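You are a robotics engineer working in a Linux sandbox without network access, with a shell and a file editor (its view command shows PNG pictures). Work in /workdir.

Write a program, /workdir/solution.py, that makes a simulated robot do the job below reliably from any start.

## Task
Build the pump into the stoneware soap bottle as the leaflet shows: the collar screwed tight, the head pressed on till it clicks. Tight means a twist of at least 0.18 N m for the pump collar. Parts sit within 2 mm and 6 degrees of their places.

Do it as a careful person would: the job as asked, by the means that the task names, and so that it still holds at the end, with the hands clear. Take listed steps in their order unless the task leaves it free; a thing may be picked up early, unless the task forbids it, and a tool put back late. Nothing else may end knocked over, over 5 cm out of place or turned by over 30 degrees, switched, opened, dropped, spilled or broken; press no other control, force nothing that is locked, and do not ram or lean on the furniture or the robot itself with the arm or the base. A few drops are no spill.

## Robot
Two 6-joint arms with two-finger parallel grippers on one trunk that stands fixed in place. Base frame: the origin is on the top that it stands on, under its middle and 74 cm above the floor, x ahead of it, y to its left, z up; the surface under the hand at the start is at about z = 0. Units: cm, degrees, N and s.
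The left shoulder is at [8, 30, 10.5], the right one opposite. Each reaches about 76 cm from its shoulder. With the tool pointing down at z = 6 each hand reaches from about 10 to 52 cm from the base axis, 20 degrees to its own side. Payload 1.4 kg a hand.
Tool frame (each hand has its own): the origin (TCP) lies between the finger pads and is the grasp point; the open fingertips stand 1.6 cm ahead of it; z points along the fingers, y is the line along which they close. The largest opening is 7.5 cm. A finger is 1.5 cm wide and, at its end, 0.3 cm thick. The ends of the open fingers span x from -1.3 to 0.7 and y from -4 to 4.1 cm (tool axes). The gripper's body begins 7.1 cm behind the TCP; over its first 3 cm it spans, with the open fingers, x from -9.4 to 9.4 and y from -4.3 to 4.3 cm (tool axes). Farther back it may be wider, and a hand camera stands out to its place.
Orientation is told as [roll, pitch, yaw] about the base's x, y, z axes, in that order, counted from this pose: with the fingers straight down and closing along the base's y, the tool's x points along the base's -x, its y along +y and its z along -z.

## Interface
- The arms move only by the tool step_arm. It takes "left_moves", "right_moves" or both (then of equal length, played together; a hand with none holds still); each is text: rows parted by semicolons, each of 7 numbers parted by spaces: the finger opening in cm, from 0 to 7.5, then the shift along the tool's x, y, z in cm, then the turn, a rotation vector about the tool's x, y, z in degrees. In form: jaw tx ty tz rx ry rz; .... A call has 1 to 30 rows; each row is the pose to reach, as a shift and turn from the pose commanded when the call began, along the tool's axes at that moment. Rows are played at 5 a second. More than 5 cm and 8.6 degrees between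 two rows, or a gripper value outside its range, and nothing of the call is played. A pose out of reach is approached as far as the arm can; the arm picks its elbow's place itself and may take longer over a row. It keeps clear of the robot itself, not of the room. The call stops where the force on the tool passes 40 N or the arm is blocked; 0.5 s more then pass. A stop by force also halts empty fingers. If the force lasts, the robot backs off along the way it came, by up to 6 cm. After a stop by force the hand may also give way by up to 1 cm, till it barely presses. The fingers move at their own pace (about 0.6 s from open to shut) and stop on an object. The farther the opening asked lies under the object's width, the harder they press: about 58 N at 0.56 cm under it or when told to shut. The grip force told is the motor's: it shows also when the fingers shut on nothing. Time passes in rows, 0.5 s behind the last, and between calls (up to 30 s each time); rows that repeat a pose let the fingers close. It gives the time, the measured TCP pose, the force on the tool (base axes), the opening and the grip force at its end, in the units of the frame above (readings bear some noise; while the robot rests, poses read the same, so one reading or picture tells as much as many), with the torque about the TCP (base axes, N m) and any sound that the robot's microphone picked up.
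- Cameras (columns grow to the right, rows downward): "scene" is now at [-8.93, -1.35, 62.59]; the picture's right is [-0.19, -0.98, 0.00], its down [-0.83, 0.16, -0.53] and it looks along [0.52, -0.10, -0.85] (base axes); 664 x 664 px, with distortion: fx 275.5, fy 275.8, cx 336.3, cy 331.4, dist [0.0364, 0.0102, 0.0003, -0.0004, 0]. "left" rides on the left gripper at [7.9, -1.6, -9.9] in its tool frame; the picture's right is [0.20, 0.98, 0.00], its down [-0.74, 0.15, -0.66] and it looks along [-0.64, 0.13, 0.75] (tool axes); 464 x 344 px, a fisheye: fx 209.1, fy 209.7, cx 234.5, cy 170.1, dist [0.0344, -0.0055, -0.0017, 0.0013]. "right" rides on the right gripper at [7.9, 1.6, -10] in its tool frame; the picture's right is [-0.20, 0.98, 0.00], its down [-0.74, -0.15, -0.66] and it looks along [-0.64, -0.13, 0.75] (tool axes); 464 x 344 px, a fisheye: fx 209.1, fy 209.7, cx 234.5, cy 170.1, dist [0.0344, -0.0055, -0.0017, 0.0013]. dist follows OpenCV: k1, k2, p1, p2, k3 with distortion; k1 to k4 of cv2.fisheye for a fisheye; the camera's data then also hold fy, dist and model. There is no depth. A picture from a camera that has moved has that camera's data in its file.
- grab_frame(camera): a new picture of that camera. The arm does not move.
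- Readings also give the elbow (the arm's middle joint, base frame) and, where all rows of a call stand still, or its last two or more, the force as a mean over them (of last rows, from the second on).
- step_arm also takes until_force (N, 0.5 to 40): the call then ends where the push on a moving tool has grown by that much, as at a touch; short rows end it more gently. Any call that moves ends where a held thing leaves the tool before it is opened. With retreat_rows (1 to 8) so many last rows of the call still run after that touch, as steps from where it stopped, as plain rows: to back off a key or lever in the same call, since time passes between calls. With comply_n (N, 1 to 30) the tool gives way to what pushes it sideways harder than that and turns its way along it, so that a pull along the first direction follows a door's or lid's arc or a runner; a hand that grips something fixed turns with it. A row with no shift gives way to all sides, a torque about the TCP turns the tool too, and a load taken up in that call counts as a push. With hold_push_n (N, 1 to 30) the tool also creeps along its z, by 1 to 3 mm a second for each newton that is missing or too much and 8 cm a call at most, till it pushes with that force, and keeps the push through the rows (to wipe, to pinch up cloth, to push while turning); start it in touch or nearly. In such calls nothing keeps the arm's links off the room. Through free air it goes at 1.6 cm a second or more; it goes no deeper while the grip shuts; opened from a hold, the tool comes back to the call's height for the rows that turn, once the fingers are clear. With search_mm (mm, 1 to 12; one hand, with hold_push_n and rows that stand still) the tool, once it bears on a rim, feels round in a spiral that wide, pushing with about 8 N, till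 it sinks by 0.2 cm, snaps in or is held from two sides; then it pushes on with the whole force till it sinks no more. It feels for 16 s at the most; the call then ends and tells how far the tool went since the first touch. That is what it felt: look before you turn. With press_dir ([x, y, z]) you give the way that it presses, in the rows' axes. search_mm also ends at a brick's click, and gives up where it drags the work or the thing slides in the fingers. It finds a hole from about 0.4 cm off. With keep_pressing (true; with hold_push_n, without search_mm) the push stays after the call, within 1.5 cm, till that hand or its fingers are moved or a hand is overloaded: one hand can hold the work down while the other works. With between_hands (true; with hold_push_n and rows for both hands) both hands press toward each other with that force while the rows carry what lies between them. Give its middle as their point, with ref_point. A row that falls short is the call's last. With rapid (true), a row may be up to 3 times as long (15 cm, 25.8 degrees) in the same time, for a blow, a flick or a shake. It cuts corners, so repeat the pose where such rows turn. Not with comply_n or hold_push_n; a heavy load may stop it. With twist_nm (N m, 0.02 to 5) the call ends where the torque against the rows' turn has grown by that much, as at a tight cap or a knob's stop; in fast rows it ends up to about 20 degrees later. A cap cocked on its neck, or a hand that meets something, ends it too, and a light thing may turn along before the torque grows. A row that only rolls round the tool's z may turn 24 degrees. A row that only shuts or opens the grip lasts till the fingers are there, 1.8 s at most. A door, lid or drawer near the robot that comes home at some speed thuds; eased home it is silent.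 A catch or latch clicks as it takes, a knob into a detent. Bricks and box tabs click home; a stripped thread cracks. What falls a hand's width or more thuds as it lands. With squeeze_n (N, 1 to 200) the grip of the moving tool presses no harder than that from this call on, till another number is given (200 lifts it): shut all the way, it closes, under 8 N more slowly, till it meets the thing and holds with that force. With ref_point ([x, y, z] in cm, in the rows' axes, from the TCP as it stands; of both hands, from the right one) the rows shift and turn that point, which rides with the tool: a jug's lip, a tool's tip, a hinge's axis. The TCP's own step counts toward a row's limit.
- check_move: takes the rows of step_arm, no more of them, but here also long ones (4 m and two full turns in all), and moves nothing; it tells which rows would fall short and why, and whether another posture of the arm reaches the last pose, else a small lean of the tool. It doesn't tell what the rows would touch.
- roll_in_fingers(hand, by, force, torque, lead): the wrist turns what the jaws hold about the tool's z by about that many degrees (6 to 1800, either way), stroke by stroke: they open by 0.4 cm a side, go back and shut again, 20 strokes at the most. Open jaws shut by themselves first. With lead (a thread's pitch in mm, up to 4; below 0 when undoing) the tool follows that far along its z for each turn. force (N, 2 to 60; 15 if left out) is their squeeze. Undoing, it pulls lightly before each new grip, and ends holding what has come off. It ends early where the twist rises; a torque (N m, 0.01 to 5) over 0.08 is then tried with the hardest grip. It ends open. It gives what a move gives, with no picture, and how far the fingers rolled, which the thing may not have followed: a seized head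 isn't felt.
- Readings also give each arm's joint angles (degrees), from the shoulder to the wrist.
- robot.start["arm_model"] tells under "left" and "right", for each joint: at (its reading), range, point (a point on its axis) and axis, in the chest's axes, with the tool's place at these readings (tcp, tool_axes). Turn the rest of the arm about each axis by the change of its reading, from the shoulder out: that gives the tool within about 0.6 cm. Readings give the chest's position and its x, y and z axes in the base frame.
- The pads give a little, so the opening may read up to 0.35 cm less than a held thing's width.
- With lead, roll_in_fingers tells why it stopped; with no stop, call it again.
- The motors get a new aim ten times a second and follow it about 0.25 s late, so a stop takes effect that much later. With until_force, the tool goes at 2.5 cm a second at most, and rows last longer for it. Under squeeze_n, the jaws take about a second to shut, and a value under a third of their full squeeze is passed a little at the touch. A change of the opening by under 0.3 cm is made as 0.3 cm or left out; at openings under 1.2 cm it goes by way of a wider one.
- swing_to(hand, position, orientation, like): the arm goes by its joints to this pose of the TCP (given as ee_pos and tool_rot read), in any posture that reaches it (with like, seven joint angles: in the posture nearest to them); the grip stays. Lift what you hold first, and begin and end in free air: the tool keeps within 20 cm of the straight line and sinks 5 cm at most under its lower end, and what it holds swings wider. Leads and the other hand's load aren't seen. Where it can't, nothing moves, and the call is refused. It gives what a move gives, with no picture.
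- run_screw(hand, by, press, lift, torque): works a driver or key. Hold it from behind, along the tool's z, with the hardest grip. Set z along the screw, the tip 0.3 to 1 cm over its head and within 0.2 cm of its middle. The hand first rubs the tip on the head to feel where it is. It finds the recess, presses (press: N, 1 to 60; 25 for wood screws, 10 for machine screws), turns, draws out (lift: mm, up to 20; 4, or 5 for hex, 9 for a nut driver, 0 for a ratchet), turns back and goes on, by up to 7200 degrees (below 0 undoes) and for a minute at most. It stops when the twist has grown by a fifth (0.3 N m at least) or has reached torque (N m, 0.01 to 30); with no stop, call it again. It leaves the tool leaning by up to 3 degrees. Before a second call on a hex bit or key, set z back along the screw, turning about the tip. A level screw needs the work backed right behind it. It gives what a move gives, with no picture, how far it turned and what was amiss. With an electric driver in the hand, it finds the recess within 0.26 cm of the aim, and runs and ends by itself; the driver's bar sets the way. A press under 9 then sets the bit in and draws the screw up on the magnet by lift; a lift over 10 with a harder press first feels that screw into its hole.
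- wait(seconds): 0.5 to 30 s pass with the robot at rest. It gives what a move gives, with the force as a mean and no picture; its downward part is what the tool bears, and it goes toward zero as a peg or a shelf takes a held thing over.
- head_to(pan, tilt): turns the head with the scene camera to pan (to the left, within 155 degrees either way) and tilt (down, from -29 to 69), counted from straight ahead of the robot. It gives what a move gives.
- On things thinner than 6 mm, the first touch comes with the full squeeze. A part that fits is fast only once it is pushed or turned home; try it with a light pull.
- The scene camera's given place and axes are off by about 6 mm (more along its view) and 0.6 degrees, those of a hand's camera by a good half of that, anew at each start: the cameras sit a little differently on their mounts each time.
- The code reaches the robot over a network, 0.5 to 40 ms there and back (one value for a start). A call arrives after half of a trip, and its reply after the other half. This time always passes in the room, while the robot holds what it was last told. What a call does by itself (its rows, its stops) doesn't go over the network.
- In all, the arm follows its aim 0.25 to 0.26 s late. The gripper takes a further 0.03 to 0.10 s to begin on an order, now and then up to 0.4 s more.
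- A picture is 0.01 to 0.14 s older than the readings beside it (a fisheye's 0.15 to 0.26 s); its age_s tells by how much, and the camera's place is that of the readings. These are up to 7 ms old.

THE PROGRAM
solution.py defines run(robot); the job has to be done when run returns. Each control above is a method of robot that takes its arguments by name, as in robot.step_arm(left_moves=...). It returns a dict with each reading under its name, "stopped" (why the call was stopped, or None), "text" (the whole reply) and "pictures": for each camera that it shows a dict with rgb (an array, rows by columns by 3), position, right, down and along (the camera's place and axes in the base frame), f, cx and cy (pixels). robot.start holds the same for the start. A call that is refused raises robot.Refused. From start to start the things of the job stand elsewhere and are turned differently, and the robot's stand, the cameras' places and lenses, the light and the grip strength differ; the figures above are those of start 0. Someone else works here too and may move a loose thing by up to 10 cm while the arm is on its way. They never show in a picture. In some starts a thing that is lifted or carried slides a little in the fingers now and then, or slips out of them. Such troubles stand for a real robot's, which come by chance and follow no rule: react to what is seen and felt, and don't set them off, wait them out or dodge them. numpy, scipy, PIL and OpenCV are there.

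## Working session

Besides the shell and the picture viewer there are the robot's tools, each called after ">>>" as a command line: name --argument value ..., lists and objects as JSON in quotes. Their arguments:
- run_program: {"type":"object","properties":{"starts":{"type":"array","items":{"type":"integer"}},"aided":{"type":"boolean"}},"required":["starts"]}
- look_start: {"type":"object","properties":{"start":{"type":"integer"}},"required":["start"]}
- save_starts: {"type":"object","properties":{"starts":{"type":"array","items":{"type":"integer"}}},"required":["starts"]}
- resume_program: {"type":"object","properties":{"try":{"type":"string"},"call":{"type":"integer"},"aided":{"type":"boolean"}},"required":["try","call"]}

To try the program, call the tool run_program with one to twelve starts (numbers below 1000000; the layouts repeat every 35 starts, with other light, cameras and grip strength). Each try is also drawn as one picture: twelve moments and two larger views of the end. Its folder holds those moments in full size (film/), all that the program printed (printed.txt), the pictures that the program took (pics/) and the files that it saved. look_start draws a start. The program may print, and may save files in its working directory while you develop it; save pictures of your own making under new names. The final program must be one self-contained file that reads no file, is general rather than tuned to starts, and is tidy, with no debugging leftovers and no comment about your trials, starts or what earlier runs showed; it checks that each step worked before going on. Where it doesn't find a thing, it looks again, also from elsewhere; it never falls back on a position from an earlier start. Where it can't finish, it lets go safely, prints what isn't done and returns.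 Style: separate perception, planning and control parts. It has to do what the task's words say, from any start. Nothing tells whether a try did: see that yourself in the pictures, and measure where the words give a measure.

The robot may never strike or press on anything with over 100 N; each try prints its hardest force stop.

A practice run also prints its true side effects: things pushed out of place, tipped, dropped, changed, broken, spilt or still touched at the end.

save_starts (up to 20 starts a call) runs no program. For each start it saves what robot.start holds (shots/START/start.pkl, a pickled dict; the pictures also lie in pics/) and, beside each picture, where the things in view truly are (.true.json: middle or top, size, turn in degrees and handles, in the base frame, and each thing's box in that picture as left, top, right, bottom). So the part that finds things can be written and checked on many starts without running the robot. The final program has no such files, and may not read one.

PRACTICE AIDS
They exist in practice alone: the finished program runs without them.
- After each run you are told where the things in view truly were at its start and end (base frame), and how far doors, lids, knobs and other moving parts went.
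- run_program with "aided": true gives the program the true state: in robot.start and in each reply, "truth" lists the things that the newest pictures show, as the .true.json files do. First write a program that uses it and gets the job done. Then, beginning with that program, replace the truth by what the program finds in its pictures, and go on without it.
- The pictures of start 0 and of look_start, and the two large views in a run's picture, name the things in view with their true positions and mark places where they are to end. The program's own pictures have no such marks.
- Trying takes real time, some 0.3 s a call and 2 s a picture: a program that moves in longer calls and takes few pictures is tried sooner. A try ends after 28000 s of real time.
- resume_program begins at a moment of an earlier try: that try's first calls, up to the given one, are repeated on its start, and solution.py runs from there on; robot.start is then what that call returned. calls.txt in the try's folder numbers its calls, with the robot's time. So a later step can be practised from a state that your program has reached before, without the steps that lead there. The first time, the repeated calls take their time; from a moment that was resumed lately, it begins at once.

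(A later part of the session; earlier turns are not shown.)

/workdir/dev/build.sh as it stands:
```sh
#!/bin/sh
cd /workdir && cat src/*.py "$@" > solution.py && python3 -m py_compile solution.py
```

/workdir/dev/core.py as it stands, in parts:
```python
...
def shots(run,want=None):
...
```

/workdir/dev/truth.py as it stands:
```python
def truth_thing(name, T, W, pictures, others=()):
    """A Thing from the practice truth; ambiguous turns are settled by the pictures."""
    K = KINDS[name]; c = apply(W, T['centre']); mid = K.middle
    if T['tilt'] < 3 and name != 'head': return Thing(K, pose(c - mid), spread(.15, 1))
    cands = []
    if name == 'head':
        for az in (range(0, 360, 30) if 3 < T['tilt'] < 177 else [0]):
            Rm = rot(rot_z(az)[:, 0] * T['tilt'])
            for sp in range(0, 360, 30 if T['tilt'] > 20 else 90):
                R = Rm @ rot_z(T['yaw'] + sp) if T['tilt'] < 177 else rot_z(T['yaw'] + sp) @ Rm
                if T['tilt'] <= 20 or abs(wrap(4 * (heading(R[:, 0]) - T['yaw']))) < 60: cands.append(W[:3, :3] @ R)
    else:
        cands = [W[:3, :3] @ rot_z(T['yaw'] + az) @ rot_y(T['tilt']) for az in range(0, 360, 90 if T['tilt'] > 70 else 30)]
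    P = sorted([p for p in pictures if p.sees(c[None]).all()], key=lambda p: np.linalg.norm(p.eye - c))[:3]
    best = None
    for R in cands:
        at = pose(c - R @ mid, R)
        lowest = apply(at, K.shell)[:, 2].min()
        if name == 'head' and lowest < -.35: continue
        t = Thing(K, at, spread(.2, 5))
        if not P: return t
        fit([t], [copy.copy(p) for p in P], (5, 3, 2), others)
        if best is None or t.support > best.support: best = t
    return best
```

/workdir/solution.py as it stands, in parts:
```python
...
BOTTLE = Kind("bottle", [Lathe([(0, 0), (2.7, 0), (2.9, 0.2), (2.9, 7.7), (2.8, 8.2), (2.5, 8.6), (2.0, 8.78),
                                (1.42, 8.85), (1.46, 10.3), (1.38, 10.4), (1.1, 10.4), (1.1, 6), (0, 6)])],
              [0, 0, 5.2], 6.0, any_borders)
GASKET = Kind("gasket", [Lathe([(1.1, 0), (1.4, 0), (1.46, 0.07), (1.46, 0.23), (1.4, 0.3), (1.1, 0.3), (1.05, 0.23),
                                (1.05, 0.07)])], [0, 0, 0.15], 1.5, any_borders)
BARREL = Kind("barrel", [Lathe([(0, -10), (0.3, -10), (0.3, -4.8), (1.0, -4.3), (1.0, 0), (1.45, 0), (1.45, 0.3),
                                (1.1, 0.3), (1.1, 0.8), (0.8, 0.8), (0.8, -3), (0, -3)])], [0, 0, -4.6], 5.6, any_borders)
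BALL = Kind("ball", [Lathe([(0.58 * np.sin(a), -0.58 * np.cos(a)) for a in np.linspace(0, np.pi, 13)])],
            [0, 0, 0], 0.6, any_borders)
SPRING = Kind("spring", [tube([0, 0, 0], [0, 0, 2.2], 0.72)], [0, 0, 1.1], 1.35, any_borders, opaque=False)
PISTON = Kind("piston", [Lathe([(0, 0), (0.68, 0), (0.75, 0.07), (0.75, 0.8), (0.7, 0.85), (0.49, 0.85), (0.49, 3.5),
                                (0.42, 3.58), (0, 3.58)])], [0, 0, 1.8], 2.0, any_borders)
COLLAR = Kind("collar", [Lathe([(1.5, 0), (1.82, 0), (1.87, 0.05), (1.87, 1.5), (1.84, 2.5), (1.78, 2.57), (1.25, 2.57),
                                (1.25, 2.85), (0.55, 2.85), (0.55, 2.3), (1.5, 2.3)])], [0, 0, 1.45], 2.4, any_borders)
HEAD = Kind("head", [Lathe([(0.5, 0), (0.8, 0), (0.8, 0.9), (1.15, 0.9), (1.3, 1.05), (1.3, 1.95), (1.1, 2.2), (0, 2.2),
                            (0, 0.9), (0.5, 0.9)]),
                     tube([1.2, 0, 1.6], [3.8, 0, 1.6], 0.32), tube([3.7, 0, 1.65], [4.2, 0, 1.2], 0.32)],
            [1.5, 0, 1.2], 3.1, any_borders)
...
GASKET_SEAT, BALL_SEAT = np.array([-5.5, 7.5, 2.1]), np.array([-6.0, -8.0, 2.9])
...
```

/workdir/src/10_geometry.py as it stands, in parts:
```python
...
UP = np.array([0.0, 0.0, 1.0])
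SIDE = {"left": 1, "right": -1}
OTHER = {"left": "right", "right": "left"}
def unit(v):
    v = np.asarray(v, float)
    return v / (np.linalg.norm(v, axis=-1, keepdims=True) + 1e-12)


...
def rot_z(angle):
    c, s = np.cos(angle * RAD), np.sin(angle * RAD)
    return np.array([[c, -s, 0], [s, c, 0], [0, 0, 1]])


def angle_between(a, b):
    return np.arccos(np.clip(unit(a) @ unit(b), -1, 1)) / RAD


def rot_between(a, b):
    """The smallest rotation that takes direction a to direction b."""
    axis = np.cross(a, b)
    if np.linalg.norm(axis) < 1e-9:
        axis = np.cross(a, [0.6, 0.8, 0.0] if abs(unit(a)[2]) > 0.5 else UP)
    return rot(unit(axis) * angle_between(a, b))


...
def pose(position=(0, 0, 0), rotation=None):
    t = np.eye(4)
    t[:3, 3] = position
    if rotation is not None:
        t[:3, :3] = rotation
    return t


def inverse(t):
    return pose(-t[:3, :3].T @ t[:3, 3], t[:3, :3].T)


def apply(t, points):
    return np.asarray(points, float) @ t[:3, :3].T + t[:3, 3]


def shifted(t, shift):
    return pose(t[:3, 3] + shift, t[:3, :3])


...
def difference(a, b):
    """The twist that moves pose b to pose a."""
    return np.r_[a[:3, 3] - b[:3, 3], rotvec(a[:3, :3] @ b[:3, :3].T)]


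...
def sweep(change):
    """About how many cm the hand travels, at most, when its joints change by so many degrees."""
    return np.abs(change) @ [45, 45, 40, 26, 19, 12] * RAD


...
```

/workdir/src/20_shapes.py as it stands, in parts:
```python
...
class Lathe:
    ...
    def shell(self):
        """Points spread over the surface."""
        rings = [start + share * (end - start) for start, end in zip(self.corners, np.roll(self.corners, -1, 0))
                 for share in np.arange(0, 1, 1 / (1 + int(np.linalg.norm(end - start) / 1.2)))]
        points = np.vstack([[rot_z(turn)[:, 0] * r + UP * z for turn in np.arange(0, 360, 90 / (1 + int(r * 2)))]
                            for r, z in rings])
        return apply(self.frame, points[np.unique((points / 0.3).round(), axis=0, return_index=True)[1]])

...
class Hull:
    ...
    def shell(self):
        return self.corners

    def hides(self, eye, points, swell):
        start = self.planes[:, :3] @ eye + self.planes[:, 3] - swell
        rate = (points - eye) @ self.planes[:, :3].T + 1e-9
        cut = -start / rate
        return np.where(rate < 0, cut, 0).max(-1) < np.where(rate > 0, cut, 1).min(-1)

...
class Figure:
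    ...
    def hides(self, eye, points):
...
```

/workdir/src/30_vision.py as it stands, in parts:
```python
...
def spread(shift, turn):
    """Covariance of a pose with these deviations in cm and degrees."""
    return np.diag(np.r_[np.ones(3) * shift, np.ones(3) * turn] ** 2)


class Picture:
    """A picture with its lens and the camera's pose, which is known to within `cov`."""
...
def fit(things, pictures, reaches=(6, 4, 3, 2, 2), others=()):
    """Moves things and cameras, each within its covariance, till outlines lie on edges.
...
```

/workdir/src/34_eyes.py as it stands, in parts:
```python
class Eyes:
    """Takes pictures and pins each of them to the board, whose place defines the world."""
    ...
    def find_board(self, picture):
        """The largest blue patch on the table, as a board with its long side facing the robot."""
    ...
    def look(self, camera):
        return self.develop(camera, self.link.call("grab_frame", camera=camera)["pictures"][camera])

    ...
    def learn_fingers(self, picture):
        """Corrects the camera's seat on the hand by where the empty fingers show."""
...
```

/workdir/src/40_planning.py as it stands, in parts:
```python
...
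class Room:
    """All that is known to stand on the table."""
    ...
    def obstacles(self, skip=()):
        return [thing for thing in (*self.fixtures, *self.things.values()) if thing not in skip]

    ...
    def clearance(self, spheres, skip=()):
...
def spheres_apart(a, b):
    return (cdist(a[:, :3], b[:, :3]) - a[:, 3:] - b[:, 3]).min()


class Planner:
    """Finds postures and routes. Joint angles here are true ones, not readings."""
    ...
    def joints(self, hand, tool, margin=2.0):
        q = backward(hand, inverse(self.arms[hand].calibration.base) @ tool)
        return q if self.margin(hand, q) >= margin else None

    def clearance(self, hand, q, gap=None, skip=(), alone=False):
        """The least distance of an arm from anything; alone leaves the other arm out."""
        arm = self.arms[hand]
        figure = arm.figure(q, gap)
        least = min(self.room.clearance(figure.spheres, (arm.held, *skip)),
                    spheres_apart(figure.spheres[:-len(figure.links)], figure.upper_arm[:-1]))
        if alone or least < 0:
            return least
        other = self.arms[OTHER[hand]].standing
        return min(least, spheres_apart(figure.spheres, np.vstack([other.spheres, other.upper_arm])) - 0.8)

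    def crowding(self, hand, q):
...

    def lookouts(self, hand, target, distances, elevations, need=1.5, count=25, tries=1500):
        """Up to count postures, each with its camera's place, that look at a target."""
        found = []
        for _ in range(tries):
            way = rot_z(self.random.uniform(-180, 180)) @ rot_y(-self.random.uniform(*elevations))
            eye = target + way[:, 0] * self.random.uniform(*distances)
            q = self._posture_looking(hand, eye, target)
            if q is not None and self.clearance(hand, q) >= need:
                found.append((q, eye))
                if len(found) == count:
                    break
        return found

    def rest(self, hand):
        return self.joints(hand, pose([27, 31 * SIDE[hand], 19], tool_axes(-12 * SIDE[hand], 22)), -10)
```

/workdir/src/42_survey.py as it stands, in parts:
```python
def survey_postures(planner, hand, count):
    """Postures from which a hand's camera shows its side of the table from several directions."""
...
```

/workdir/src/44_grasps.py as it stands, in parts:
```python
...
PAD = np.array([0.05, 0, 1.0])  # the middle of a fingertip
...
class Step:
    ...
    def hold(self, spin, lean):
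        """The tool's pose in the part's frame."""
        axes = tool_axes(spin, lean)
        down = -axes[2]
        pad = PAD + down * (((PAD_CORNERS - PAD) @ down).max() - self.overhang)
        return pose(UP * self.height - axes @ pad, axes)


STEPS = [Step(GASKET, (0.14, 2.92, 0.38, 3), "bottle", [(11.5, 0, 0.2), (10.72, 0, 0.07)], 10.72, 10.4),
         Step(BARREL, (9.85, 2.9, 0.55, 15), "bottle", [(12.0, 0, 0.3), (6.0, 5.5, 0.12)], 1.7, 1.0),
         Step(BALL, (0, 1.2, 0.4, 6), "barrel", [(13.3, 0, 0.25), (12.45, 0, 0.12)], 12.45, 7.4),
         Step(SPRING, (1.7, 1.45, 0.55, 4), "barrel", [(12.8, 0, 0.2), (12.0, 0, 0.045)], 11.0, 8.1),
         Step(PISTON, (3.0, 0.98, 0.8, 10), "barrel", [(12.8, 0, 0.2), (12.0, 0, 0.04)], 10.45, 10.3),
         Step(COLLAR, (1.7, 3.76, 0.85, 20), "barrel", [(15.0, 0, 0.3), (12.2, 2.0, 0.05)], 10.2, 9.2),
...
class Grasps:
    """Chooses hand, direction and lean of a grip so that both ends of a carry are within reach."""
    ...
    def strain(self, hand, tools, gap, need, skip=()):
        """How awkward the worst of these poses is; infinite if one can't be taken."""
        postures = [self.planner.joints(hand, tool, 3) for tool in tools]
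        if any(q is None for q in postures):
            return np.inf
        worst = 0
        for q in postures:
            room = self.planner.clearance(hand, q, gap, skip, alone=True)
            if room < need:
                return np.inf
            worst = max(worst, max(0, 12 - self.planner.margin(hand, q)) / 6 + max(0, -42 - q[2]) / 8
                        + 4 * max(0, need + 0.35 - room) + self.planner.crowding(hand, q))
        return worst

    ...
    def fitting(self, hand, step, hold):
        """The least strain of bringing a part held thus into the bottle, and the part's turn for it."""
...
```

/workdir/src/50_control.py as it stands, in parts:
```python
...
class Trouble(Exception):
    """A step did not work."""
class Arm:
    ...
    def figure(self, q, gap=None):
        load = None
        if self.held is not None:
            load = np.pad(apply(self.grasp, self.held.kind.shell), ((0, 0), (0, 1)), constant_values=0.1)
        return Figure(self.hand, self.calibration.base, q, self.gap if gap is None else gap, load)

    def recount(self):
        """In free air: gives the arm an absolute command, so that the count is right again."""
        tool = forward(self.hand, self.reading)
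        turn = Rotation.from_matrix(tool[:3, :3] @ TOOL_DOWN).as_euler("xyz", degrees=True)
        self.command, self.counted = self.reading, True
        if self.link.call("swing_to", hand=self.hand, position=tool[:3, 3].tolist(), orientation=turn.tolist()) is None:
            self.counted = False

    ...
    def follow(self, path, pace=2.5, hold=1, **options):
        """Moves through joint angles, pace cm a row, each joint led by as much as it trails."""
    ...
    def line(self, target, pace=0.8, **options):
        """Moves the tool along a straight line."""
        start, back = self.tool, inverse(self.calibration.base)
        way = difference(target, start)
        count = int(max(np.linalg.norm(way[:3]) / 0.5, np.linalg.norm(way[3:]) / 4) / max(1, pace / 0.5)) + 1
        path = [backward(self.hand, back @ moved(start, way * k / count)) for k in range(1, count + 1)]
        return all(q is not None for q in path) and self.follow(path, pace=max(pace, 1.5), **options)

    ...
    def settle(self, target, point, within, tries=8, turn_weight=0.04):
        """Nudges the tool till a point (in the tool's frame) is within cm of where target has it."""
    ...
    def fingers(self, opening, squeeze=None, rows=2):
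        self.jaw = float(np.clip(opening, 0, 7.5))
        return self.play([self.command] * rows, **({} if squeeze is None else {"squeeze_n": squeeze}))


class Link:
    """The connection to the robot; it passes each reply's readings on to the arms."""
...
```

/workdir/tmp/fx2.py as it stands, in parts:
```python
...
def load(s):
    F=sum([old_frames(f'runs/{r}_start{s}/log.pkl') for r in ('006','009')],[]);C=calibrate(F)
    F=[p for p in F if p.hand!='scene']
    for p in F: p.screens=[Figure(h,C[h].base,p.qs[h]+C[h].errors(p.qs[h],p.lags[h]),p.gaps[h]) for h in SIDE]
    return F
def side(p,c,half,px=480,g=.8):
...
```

```bash
cd /workdir; python3 - <<'E'
def sub(f,a,b):
    s=open(f).read(); assert a in s,(f,a); open(f,'w').write(s.replace(a,b))
sub('src/40_planning.py','''    def lookouts(self, hand, target, distances, elevations, need=1.5, count=25, tries=1500):
        """Up to count postures, each with its camera's place, that look at a target."""
        found = []
''','''    def lookouts(self, hand, target, distances, elevations, need=1.5, count=25, tries=1500, avoid=None):
        """Up to count postures, each with its camera's place, that look at a target. They keep
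        clear of the other arm: as it stands, or else in all the figures given."""
        found = []
''')
sub('src/40_planning.py','''            if q is not None and self.clearance(hand, q) >= need:
                found.append''','''            if q is not None and q[2] > -48 and self.clearance(hand, q, others=avoid) >= need:
                found.append''')
sub('src/40_planning.py','''    def clearance(self, hand, q, gap=None, skip=(), alone=False):
        """The least distance of an arm from anything; alone leaves the other arm out."""
''','''    def clearance(self, hand, q, gap=None, skip=(), others=None):
        """The least distance of an arm from anything; others are figures in place of the other arm."""
''')
sub('src/40_planning.py','''        if alone or least < 0:
            return least
        other = self.arms[OTHER[hand]].standing
        return min(least, spheres_apart(figure.spheres, np.vstack([other.spheres, other.upper_arm])) - 0.8)
''','''        for other in [self.arms[OTHER[hand]].standing] if others is None else others:
            if least > 0:
                least = min(least, spheres_apart(figure.spheres, np.vstack([other.spheres, other.upper_arm])) - 0.8)
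        return least
''')
sub('src/44_grasps.py','alone=True','others=()')
E
cat > src/60_work.py <<'E'


def note(*words):
    pass


class Worker:
    """Moves the arms about, looks at things, takes parts and puts them in."""

    def __init__(self, link, eyes):
        self.link, self.arms, self.eyes, self.room = link, link.arms, eyes, eyes.room
        self.things = self.room.things
        self.planner = Planner(self.room, self.arms)
        self.grasps = Grasps(self.planner)

    def travel(self, arm, goal):
        other = self.arms[OTHER[arm.hand]]
        for _ in range(3):
            if not arm.counted:
                arm.recount()
            route = self.planner.route(arm.hand, goal) if self.planner.clearance(arm.hand, goal) > 0.3 else None
            if route is None and np.abs(other.angles - self.planner.rest(other.hand)).max() > 5:
                self.park(other)
            elif route and arm.follow(route, pace=3.5, hold=2):
                return
        raise Trouble(f"the {arm.hand} arm finds no way")

    def park(self, arm):
        route = self.planner.route(arm.hand, self.planner.rest(arm.hand))
        if route:
            arm.follow(route, pace=3.5)

    def make_room(self, hand, tools, gap):
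        """Parks the other arm if it is near any of these poses."""
        other = self.arms[OTHER[hand]]
        figures = [self.arms[hand].figure(self.planner.joints(hand, tool, -9), gap) for tool in tools]
        if min(spheres_apart(figure.spheres, other.standing.spheres) for figure in figures) < 6:
            self.park(other)

    def measure(self, things, hands, doubts, reaches=(6, 4, 3, 2, 2)):
        pictures = [self.eyes.look(hand) for hand in hands]
        for thing, doubt in zip(things, doubts):
            thing.cov = doubt
        fit(things, pictures, reaches, self.room.obstacles(things))
        for arm in self.arms.values():
            if arm.held in things:
                arm.grasp = inverse(arm.tool) @ arm.held.pose
        note("measured", things, pictures)
        return pictures

    def examine(self, arm, thing):
        """A close look at a loose part from above."""
        middle = apply(thing.pose, thing.kind.middle)
        spots = self.planner.lookouts(arm.hand, middle, (12, 17), (45, 80), 2.0, 12, avoid=())
        spots = [spot for spot in spots if not any(other.hides(spot[1], middle[None]).any()
                                                   for other in self.room.obstacles([thing]))]
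        if spots:
            self.travel(arm, min(spots, key=lambda spot: sweep(spot[0] - arm.angles))[0])
            if thing.kind is not BALL:
                self.measure([thing], [arm.hand], [spread([0.15, 0.15, 0.04], 1.5)])

    def take(self, step, way):
        arm, thing = self.arms[way.hand], self.things[step.name]
        self.make_room(way.hand, [thing.pose @ way.hold], way.opening)
        self.examine(arm, thing)
        arm.fingers(way.opening, 200)
        self.travel(arm, self.planner.joints(arm.hand, shifted(thing.pose @ way.hold, UP * way.rise), 0))
        if thing.kind is BALL:
            self.eyes.look(arm.hand)
        else:
            self.measure([thing], [arm.hand], [thing.cov + spread(0.04, 0.3)], (4, 3, 2))
        tool = thing.pose @ way.hold
        arm.line(shifted(tool, UP * 0.35))
        arm.settle(tool, PAD, np.array([0.1, 0.1, 0.09]))
        note("before grip", step, arm, tool)
        arm.fingers(0, step.squeeze, 8)
        note("gripped", step, arm, tool)
        grasp = inverse(arm.tool) @ thing.pose
        grasp[1, 3] -= apply(grasp, UP * step.height)[1]
        arm.held, arm.grasp = thing, grasp
        arm.line(shifted(arm.tool, UP * (way.rise + 1)))
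        note("lifted", step, arm, tool)
        if abs(arm.gap - step.width) > 0.6:
            raise Trouble(f"the {step.name} is not in the fingers")
        return arm

    def goal(self, arm, step, height, spin=None):
        """The tool's pose that has the held part in line with its guide, at this height."""
        guide, foot = self.things[step.guide], self.things["bottle"].position
        mouth = apply(guide.pose, UP * guide.kind.shell[:, 2].max())
        axis = self.things["bottle"].axis
        turn = rot_between(arm.held.axis, axis) @ arm.held.pose[:3, :3] if spin is None else rot_z(spin)
        return pose(mouth + axis * (height - (mouth - foot) @ axis), turn) @ inverse(arm.grasp)

    def post(self, arm, step, spin):
        """Sends the other hand to where its camera sees the part go in from the side."""
        other = self.arms[OTHER[arm.hand]]
        heights = step.gates[0][0] + 2, step.gates[-1][0], step.release
        figures = [arm.figure(self.planner.joints(arm.hand, self.goal(arm, step, z, spin), -9)) for z in heights]
        guide = self.things[step.guide]
        mouth = apply(guide.pose, UP * guide.kind.shell[:, 2].max())
        ring = mouth + np.array([rot_z(turn)[:, 0] * 0.9 + UP * z for turn in range(0, 360, 45) for z in (0, 0.5)])
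        own = unit(((figures[1].tool @ arm.calibration.mount)[:3, 3] - mouth)[:2])

        def worth(spot):
            q, eye = spot
            seen = ~figures[1].hides(eye, ring) & ~other.figure(q).hides(eye, ring)
            across = abs(np.cross([*own, 0], unit((eye - mouth) * [1, 1, 0]))[2])
            return (0.2 + across) * seen.mean() ** 2 / np.linalg.norm(eye - mouth)

        spots = self.planner.lookouts(other.hand, mouth, (8.5, 14), (15, 40), 2.2, 30, 3000, figures)
        if not spots:
            raise Trouble("there is no place to watch from")
        self.travel(other, max(spots, key=worth)[0])
        return other

    def sight(self, arm, step, first=False):
        """Measures the held part against what is built, with both cameras."""
        mates = [self.things[name] for name in dict.fromkeys(("bottle", step.guide))]
        doubts = [spread([0.15, 0.15, 0.05], [0.3, 0.3, 0])] + [spread([0.1, 0.1, 0.06], 0.4)] * (len(mates) - 1)
        if arm.held.kind is BALL:
            return self.measure(mates, SIDE, doubts, (5, 3, 2, 2))
        held = spread(0.2, 2.5) if first else spread(0.1, 0.8)
        return self.measure([arm.held, *mates], SIDE, [held, *doubts], (7, 5, 3, 2, 2) if first else (4, 3, 2, 2))

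    def line_up(self, arm, step, gate, first):
        height, centre, tolerance = gate
        point = apply(arm.grasp, UP * centre)
        within = np.array([tolerance, tolerance, max(0.08, tolerance)])
        for attempt in range(8):
            self.sight(arm, step, first and not attempt)
            goal, point = self.goal(arm, step, height), apply(arm.grasp, UP * centre)
            off = apply(arm.tool, point) - apply(goal, point)
            note("gate", step, arm, goal, off)
            if np.linalg.norm(off / within) < 1 and np.linalg.norm(difference(goal, arm.tool)[3:]) < 2:
                return
            arm.settle(goal, point, 0.8 * within, 5)
        note("gate failed", step, arm, goal, off)

    def bring(self, arm, step):
        strain, spin = self.grasps.fitting(arm.hand, step, inverse(arm.grasp))
        if strain == np.inf:
            raise Trouble(f"the {step.name} is held too awkwardly")
        other = self.post(arm, step, spin)
        mates = [self.things[name] for name in dict.fromkeys(("bottle", step.guide))]
        self.measure(mates, [other.hand], [spread([0.2, 0.2, 0.04], [0.2, 0.2, 0])] * len(mates))
        self.travel(arm, self.planner.joints(arm.hand, self.goal(arm, step, step.gates[0][0] + 1.5, spin), 0))
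        for gate in step.gates:
            arm.line(self.goal(arm, step, gate[0] + 0.15))
            self.line_up(arm, step, gate, gate is step.gates[0])

    def let_go(self, arm, step):
        thing, arm.held = arm.held, None
        arm.fingers(step.width + 1, rows=4)
        arm.line(shifted(arm.tool, UP * 3))
        bottle = self.things["bottle"]
        thing.pose = pose(apply(bottle.pose, UP * step.seat), rot_between(thing.axis, bottle.axis) @ thing.pose[:3, :3])
        self.room.built.append(step.name)
E
cat > dev/harness.py <<'E'


import pickle, time, traceback, os, io
np.set_printoptions(precision=2, suppress=True, linewidth=220)
NAMES = {'bottle': 'stoneware bottle', 'gasket': 'neck gasket', 'barrel': 'pump barrel', 'ball': 'valve ball', 'spring': 'pump spring',
         'piston': 'pump piston', 'collar': 'pump collar', 'head': 'pump head'}
KINDS = {k.name: k for k in (BOTTLE, GASKET, BARREL, BALL, SPRING, PISTON, COLLAR, HEAD)}
class Dev:
    truth = {}; shots = []; calls = 0; tag = None; t0 = time.time(); time = 0; worker = None; pictures = []; trace = []; fits = []; reply = None
_log = open('log.txt', 'w')
def log(*a): print('[%d %.0fs]' % (Dev.calls, Dev.time), *a, file=_log, flush=True)
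_call = Link.call
def call(self, name, **kw):
    r = _call(self, name, **kw)
    if r is None: log('REFUSED', name, {k: v for k, v in kw.items() if 'moves' not in k}); return r
    Dev.calls += 1; Dev.time = r.get('time_s', Dev.time); Dev.reply = r
    for t in r.get('truth', []): Dev.truth[t['name']] = dict(t, call=Dev.calls)
    odd = [l for l in r['text'].split('\n') if l and not l.startswith(('time_s', 'left', 'right', 'chest', 'head pan')) or 'reach' in l]
    if name != 'grab_frame':
        if r['stopped'] or odd: log('NOTE', name, r['stopped'], odd)
        Dev.trace.append((Dev.calls, name, {h: (a.command, a.reading, a.force, a.moment, a.gap) for h, a in self.arms.items()}))
    return r
Link.call = call
_develop = Eyes.develop
def develop(self, camera, data):
    p = _develop(self, camera, data)
    p.index = len(Dev.shots); Dev.pictures = Dev.pictures[-30:] + [p]
    Dev.shots.append(dict(camera=camera, data={k: v for k, v in data.items() if k != 'rgb'}, png=cv2.imencode('.png', data['rgb'][..., ::-1])[1], pose=p.pose, cov=p.cov, tag=Dev.tag, call=Dev.calls,
        arms={h: dict(base=a.calibration.base, angles=a.angles, gap=a.gap, reading=a.reading, lag=a.lag, mount=a.calibration.mount, held=a.held and a.held.kind.name, grasp=a.grasp) for h, a in self.arms.items()},
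        truth=dict(Dev.truth), board=self.room.board.pose, things={n: t.pose for n, t in self.room.things.items()}, built=list(self.room.built), support=self.room.board.support * self.room.board.points))
    return p
Eyes.develop = develop
def dump():
    pickle.dump(Dev.shots, open('shots.pkl', 'wb')); pickle.dump(dict(trace=Dev.trace, fits=Dev.fits), open('trace.pkl', 'wb'))
    log('real %.0f s cpu %.0f s, %d calls, %d pictures' % (time.time() - Dev.t0, time.process_time(), Dev.calls, len(Dev.shots)))
def to_world(room):
    B = Dev.truth['blue work board']
    return room.board.pose @ inverse(pose([*B['centre'][:2], 0], rot_z(B['yaw'] + 90)))
def true_centre(room, name): return apply(to_world(room), Dev.truth[NAMES[name]]['centre'])
def rel(name):
    """true centre of a part relative to the bottle's foot"""
    if NAMES[name] not in Dev.truth: return ''
    T, B = Dev.truth[NAMES[name]], Dev.truth[NAMES['bottle']]
    return 'TRUE %s origin %s tilt %s yaw %s (call %d) bottle %s tilt %s yaw %s' % (name, np.array(T['centre']) - B['centre'] + [0, 0, 5.2 - KINDS[name].middle[2]], T['tilt'], T['yaw'], T.get('call', 0), B['centre'], B['tilt'], B['yaw'])
def note(what, *a):
    W = Dev.worker
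    if what == 'measured':
        things, pictures = a
        Dev.fits.append(dict(things=[(t.kind.name, t.pose, t.cov) for t in things], pictures=[(p.index, p.pose) for p in pictures]))
        log('  measured #%d pics' % (len(Dev.fits) - 1), [p.index for p in pictures], *['| %s %.2f/%d tilt %.1f err %s' % (t.kind.name, t.support, t.points, angle_between(t.axis, UP),
            apply(t.pose, t.kind.middle) - true_centre(W.room, t.kind.name) if NAMES.get(t.kind.name) in Dev.truth else '') for t in things])
    elif what in ('before grip', 'gripped', 'lifted'):
        step, arm, tool = a
        log(what, step.name, 'pad off', apply(arm.tool, PAD) - apply(tool, PAD), 'gap', arm.gap, 'q', arm.angles.round(0), 'lag', arm.lag)
    elif what.startswith('gate'):
        step, arm, goal, off = a
        log(what, step.name, 'off', off, 'turn', difference(arm.tool, goal)[3:], 'gap', arm.gap, rel(step.name))
    else: log(what, *a)
class _P(pickle.Pickler):
    def persistent_id(s, o):
        if o is Dev.worker.link.robot: return 'robot'
        if isinstance(o, Kind) and o.name in KINDS: return 'kind:' + o.name
        if isinstance(o, type) or callable(o) and hasattr(o, '__code__'):
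            if globals().get(o.__name__) is o: return 'global:' + o.__name__
def checkpoint(name):
    f = io.BytesIO(); _P(f).dump((Dev.worker, Dev.truth, Dev.calls, Dev.time)); open('state_%d.pkl' % Dev.calls, 'wb').write(f.getvalue()); log('CHECKPOINT', name, Dev.calls)
def restore(robot, path):
    class U(pickle.Unpickler):
        def persistent_load(s, i): return robot if i == 'robot' else KINDS[i[5:]] if i.startswith('kind:') else globals()[i[7:]]
    Dev.worker, Dev.truth, Dev.calls, Dev.time = U(open(path, 'rb')).load()
    log('restored', Dev.time, robot.start.get('time_s'))
    return Dev.worker
E
cat > dev/aided.py <<'E'
def aided_start(robot, views=4):
    for t in robot.start.get('truth', []): Dev.truth[t['name']] = t
    link = Link(robot); eyes = Eyes(link); arms = link.arms
    scene = Picture(robot.start['pictures']['scene']); scene.screens = [a.standing for a in arms.values()]
    room = eyes.room = Room(eyes.find_board(scene)); W = Dev.worker = Worker(link, eyes)
    def from_truth(pictures, force=False):
        for n in KINDS:
            if NAMES[n] in Dev.truth and not any(a.held and a.held.kind.name == n for a in arms.values()) and (n == 'bottle' or n not in room.built):
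                old = room.things.get(n)
                if force or old is None or np.linalg.norm(apply(old.pose, old.kind.middle) - true_centre(room, n)) > 1.3:
                    new = truth_thing(n, Dev.truth[NAMES[n]], to_world(room), pictures)
                    if old is not None and not force: log('MOVED', n, old.position, new.position)
                    if old is None: room.things[n] = new
                    else:
                        if n == 'bottle':
                            for m in room.built[1:]: room.things[m].pose = shifted(room.things[m].pose, new.position - old.position)
                        old.pose, old.cov = new.pose, new.cov
    Dev.from_truth = from_truth
    from_truth([])
    Dev.tag = 'start'
    for h in SIDE: eyes.learn_fingers(eyes.develop(h, robot.start['pictures'][h]))
    for h, a in arms.items(): a.recount(); W.park(a)
    Dev.tag = 'rest'
    for h, a in arms.items():
        eyes.learn_fingers(eyes.look(h)); a.fingers(1.4); eyes.learn_fingers(eyes.look(h))
    for h, a in arms.items():
        Dev.tag = 'survey'
        for q in survey_postures(W.planner, h, views):
            try: W.travel(a, q); eyes.look(h); from_truth([])
            except Trouble as e: log(e)
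        W.park(a)
    from_truth(Dev.pictures, True)
    room.things['ball'].pose = pose(apply(room.board.pose, BALL_SEAT)); room.things['gasket'].pose = pose(apply(room.board.pose, GASKET_SEAT))
    return W
E
cat > dev/s2.py <<'E'
def run(robot):
  try:
    W = aided_start(robot); checkpoint('surveyed')
    for step in STEPS[:5]:
        Dev.tag = step.name; W.eyes.look('scene'); Dev.from_truth(Dev.pictures)
        ways = W.grasps.ways(step, W.things[step.name])
        if not ways: log('no way', step.name); break
        w = ways[0]; log('WAY', step.name, w.hand, w.cost, np.degrees(np.arctan2(-w.hold[2, 0], -w.hold[2, 2])))
        arm = W.take(step, w); W.eyes.look('scene'); Dev.from_truth(Dev.pictures); checkpoint('taken ' + step.name)
        W.bring(arm, step); checkpoint('brought ' + step.name)
        if step.release < step.gates[-1][0]:
            arm.line(W.goal(arm, step, step.release), pace=0.5); W.sight(arm, step); log('down', arm.held.position - W.things['bottle'].position, arm.lag, rel(step.name))
        W.let_go(arm, step)
        for h in SIDE: W.eyes.look(h)
        if step.name == 'barrel': W.measure([W.things['bottle'], W.things['barrel']], SIDE, [spread(.15, .3), spread(.1, 1)])
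        log('DONE', rel(step.name), '||', rel('gasket')); checkpoint('done ' + step.name)
  except Exception: log(traceback.format_exc()); print('failed')
  finally: dump()
E
sh dev/build.sh dev/harness.py dev/truth.py dev/aided.py dev/s2.py && echo ok
```

```text
ok
```

>>> run_program --starts '[12,31,33,8]' --aided true

```text
start 12: the program ran to its end; ended at 130 s after 86 calls; force stops 0; side effects: none; picture: runs/014_start12/film.png
truly, at the start (base frame, cm): stoneware bottle middle [29.0, -8.0, 6.4], turned -90.0 degrees; neck gasket middle [22.5, -0.5, 2.3], turned -90.0 degrees; pump barrel middle [43.6, -6.3, 1.5], turned -149.0 degrees; valve ball middle [22.0, -16.0, 2.9], turned -90.0 degrees; pump spring middle [14.8, -2.7, 2.3], turned -52.0 degrees; pump piston middle [34.5, -15.5, 3.0], turned -90.0 degrees; pump collar middle [16.7, 5.0, 2.7], turned -92.0 degrees; pump head middle [25.5, 6.9, 2.3], turned 76.0 degrees; salts carton middle [49.5, 50.5, 1.0], turned -175.0 degrees; soap pump leaflet middle [57.6, -9.4, 13.3], turned -93.0 degrees; blue work board middle [28.0, -8.0, 2.4], turned -90.0 degrees; nail brush middle [61.0, 50.5, 1.1], turned 170.0 degrees; lavender soap middle [49.0, 58.5, 1.1], turned 175.0 degrees; gift box leaflet middle [30.1, 65.0, 13.3], turned 90.0 degrees; balm tin middle [60.5, 58.5, 1.0], turned 90.0 degrees; upper deck middle [13.5, 60.0, 1.0], turned -90.0 degrees
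truly, at the end (base frame, cm): stoneware bottle middle [28.8, -15.2, 6.4], turned -93.0 degrees; neck gasket middle [28.8, -15.1, 11.8], turned -62.0 degrees; pump barrel middle [43.6, -6.3, 1.5], turned -149.0 degrees; valve ball middle [22.0, -16.0, 2.9], turned -90.0 degrees; pump spring middle [14.8, -2.7, 2.3], turned -52.0 degrees; pump collar middle [16.7, 5.0, 2.7], turned -92.0 degrees; pump head middle [25.5, 6.9, 2.3], turned 76.0 degrees; blue work board middle [28.0, -8.0, 2.4], turned -90.0 degrees; soap pump leaflet middle [57.6, -9.4, 13.3], turned -93.0 degrees

start 31: the program ran to its end; ended at 214 s after 142 calls; force stops 0; side effects: pump barrel is still touched; picture: runs/014_start31/film.png
truly, at the start (base frame, cm): stoneware bottle middle [40.4, -8.0, 6.4], turned -15.0 degrees; neck gasket middle [27.5, 4.5, 2.3], turned -90.0 degrees; pump barrel middle [26.3, 17.8, 1.5], turned -118.0 degrees; valve ball middle [27.0, -11.0, 2.9], turned -90.0 degrees; pump spring middle [42.5, 18.2, 1.1], turned 114.0 degrees; pump piston middle [33.6, -10.0, 3.0], turned 128.0 degrees; pump collar middle [20.4, -8.0, 2.7], turned 120.0 degrees; pump head middle [13.7, -18.8, 1.1], turned 31.0 degrees; blue work board middle [33.0, -3.0, 2.4], turned -90.0 degrees; salts carton middle [54.5, 55.5, 1.0], turned -175.0 degrees; soap pump leaflet middle [62.4, -1.2, 13.3], turned -89.0 degrees; lavender soap middle [54.0, 63.5, 1.1], turned 175.0 degrees; nail brush middle [66.0, 55.5, 1.1], turned 170.0 degrees; gift box leaflet middle [35.1, 70.0, 13.3], turned 90.0 degrees; upper deck middle [18.5, 65.0, 1.0], turned -90.0 degrees; boat funnel middle [9.5, 58.5, 2.2], turned -90.0 degrees
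truly, at the end (base frame, cm): stoneware bottle middle [40.4, -8.0, 6.4], turned -15.0 degrees; neck gasket middle [35.7, -6.6, 1.4], turned -64.0 degrees; pump barrel middle [26.3, 17.8, 5.6], turned -118.0 degrees; pump spring middle [42.5, 18.2, 1.1], turned 114.0 degrees; pump piston middle [33.6, -10.0, 3.0], turned 128.0 degrees; pump collar middle [20.4, -8.0, 2.7], turned 120.0 degrees; pump head middle [13.7, -18.8, 1.1], turned 31.0 degrees; blue work board middle [33.0, -3.0, 2.4], turned -90.0 degrees; boat funnel middle [9.5, 58.5, 2.2], turned -90.0 degrees; upper deck middle [18.5, 65.0, 1.0], turned -90.0 degrees; boat funnel middle [9.5, 64.0, 2.2], turned -90.0 degrees; gift box leaflet middle [35.1, 70.0, 13.3], turned 90.0 degrees; salts carton middle [54.5, 55.5, 1.0], turned -175.0 degrees; soap pump leaflet middle [62.4, -1.2, 13.3], turned -89.0 degrees
failed

start 33: the program ran to its end; ended at 387 s after 262 calls; force stops 0; side effects: pump piston is still touched; picture: runs/014_start33/film.png
truly, at the start (base frame, cm): stoneware bottle middle [35.4, 2.7, 6.4], turned -164.0 degrees; neck gasket middle [21.7, 9.5, 2.3], turned -92.0 degrees; pump barrel middle [25.5, 19.2, 2.3], turned 154.0 degrees; valve ball middle [20.8, -6.0, 2.9], turned -92.0 degrees; pump spring middle [15.6, 8.7, 2.3], turned 43.0 degrees; pump piston middle [31.8, 10.4, 3.0], turned -96.0 degrees; pump collar middle [37.8, -18.3, 2.7], turned -38.0 degrees; pump head middle [18.8, -22.9, 0.8], turned -14.0 degrees; blue work board middle [27.0, 1.9, 2.4], turned -92.0 degrees; soap pump leaflet middle [58.1, 1.4, 13.3], turned -91.0 degrees; salts carton middle [49.5, 60.5, 1.0], turned -175.0 degrees; nail brush middle [61.0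, 60.5, 1.1], turned 170.0 degrees; lavender soap middle [49.0, 68.5, 1.1], turned 175.0 degrees
truly, at the end (base frame, cm): stoneware bottle middle [35.4, 2.7, 6.4], turned -164.0 degrees; neck gasket middle [35.5, 2.7, 11.8], turned -150.0 degrees; pump barrel middle [35.5, 2.6, 7.6], turned 48.0 degrees; pump piston middle [31.7, 10.6, 6.3], turned -96.0 degrees; pump collar middle [37.8, -18.3, 2.7], turned -38.0 degrees; pump head middle [18.8, -22.9, 0.8], turned -14.0 degrees; blue work board middle [27.0, 1.9, 2.4], turned -92.0 degrees; soap pump leaflet middle [58.1, 1.4, 13.3], turned -91.0 degrees
failed

start 8: the program ran to its end; ended at 399 s after 315 calls; force stops 0; side effects: none; picture: runs/014_start8/film.png
truly, at the start (base frame, cm): stoneware bottle middle [34.4, -3.1, 6.4], turned -141.0 degrees; neck gasket middle [22.5, 4.5, 2.3], turned -90.0 degrees; pump barrel middle [32.2, 14.2, 2.2], turned -43.0 degrees; valve ball middle [22.0, -11.0, 2.9], turned -90.0 degrees; pump spring middle [25.8, 19.3, 1.1], turned -46.0 degrees; pump piston middle [26.9, -13.5, 3.0], turned -60.0 degrees; pump collar middle [20.8, 14.1, 2.7], turned 156.0 degrees; pump head middle [40.8, -14.4, 2.3], turned -121.0 degrees; salts carton middle [49.5, 55.5, 1.0], turned -175.0 degrees; soap pump leaflet middle [58.7, 3.9, 13.3], turned -96.0 degrees; blue work board middle [28.0, -3.0, 2.4], turned -90.0 degrees; nail brush middle [61.0, 55.5, 1.1], turned 170.0 degrees; lavender soap middle [49.0, 63.5, 1.1], turned 175.0 degrees; balm tin middle [60.5, 63.5, 1.0], turned 90.0 degrees; gift box leaflet middle [30.1, 70.0, 13.3], turned 90.0 degrees
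truly, at the end (base frame, cm): stoneware bottle middle [34.5, -3.1, 6.4], turned -143.0 degrees; neck gasket middle [34.5, -3.1, 11.8], turned -133.0 degrees; pump barrel middle [34.5, -3.1, 7.6], turned -13.0 degrees; pump piston middle [26.9, -13.5, 3.0], turned -60.0 degrees; pump collar middle [20.8, 14.1, 2.7], turned 156.0 degrees; pump head middle [40.8, -14.4, 2.3], turned -121.0 degrees; blue work board middle [28.0, -3.0, 2.4], turned -90.0 degrees; soap pump leaflet middle [58.7, 3.9, 13.3], turned -96.0 degrees
failed
```

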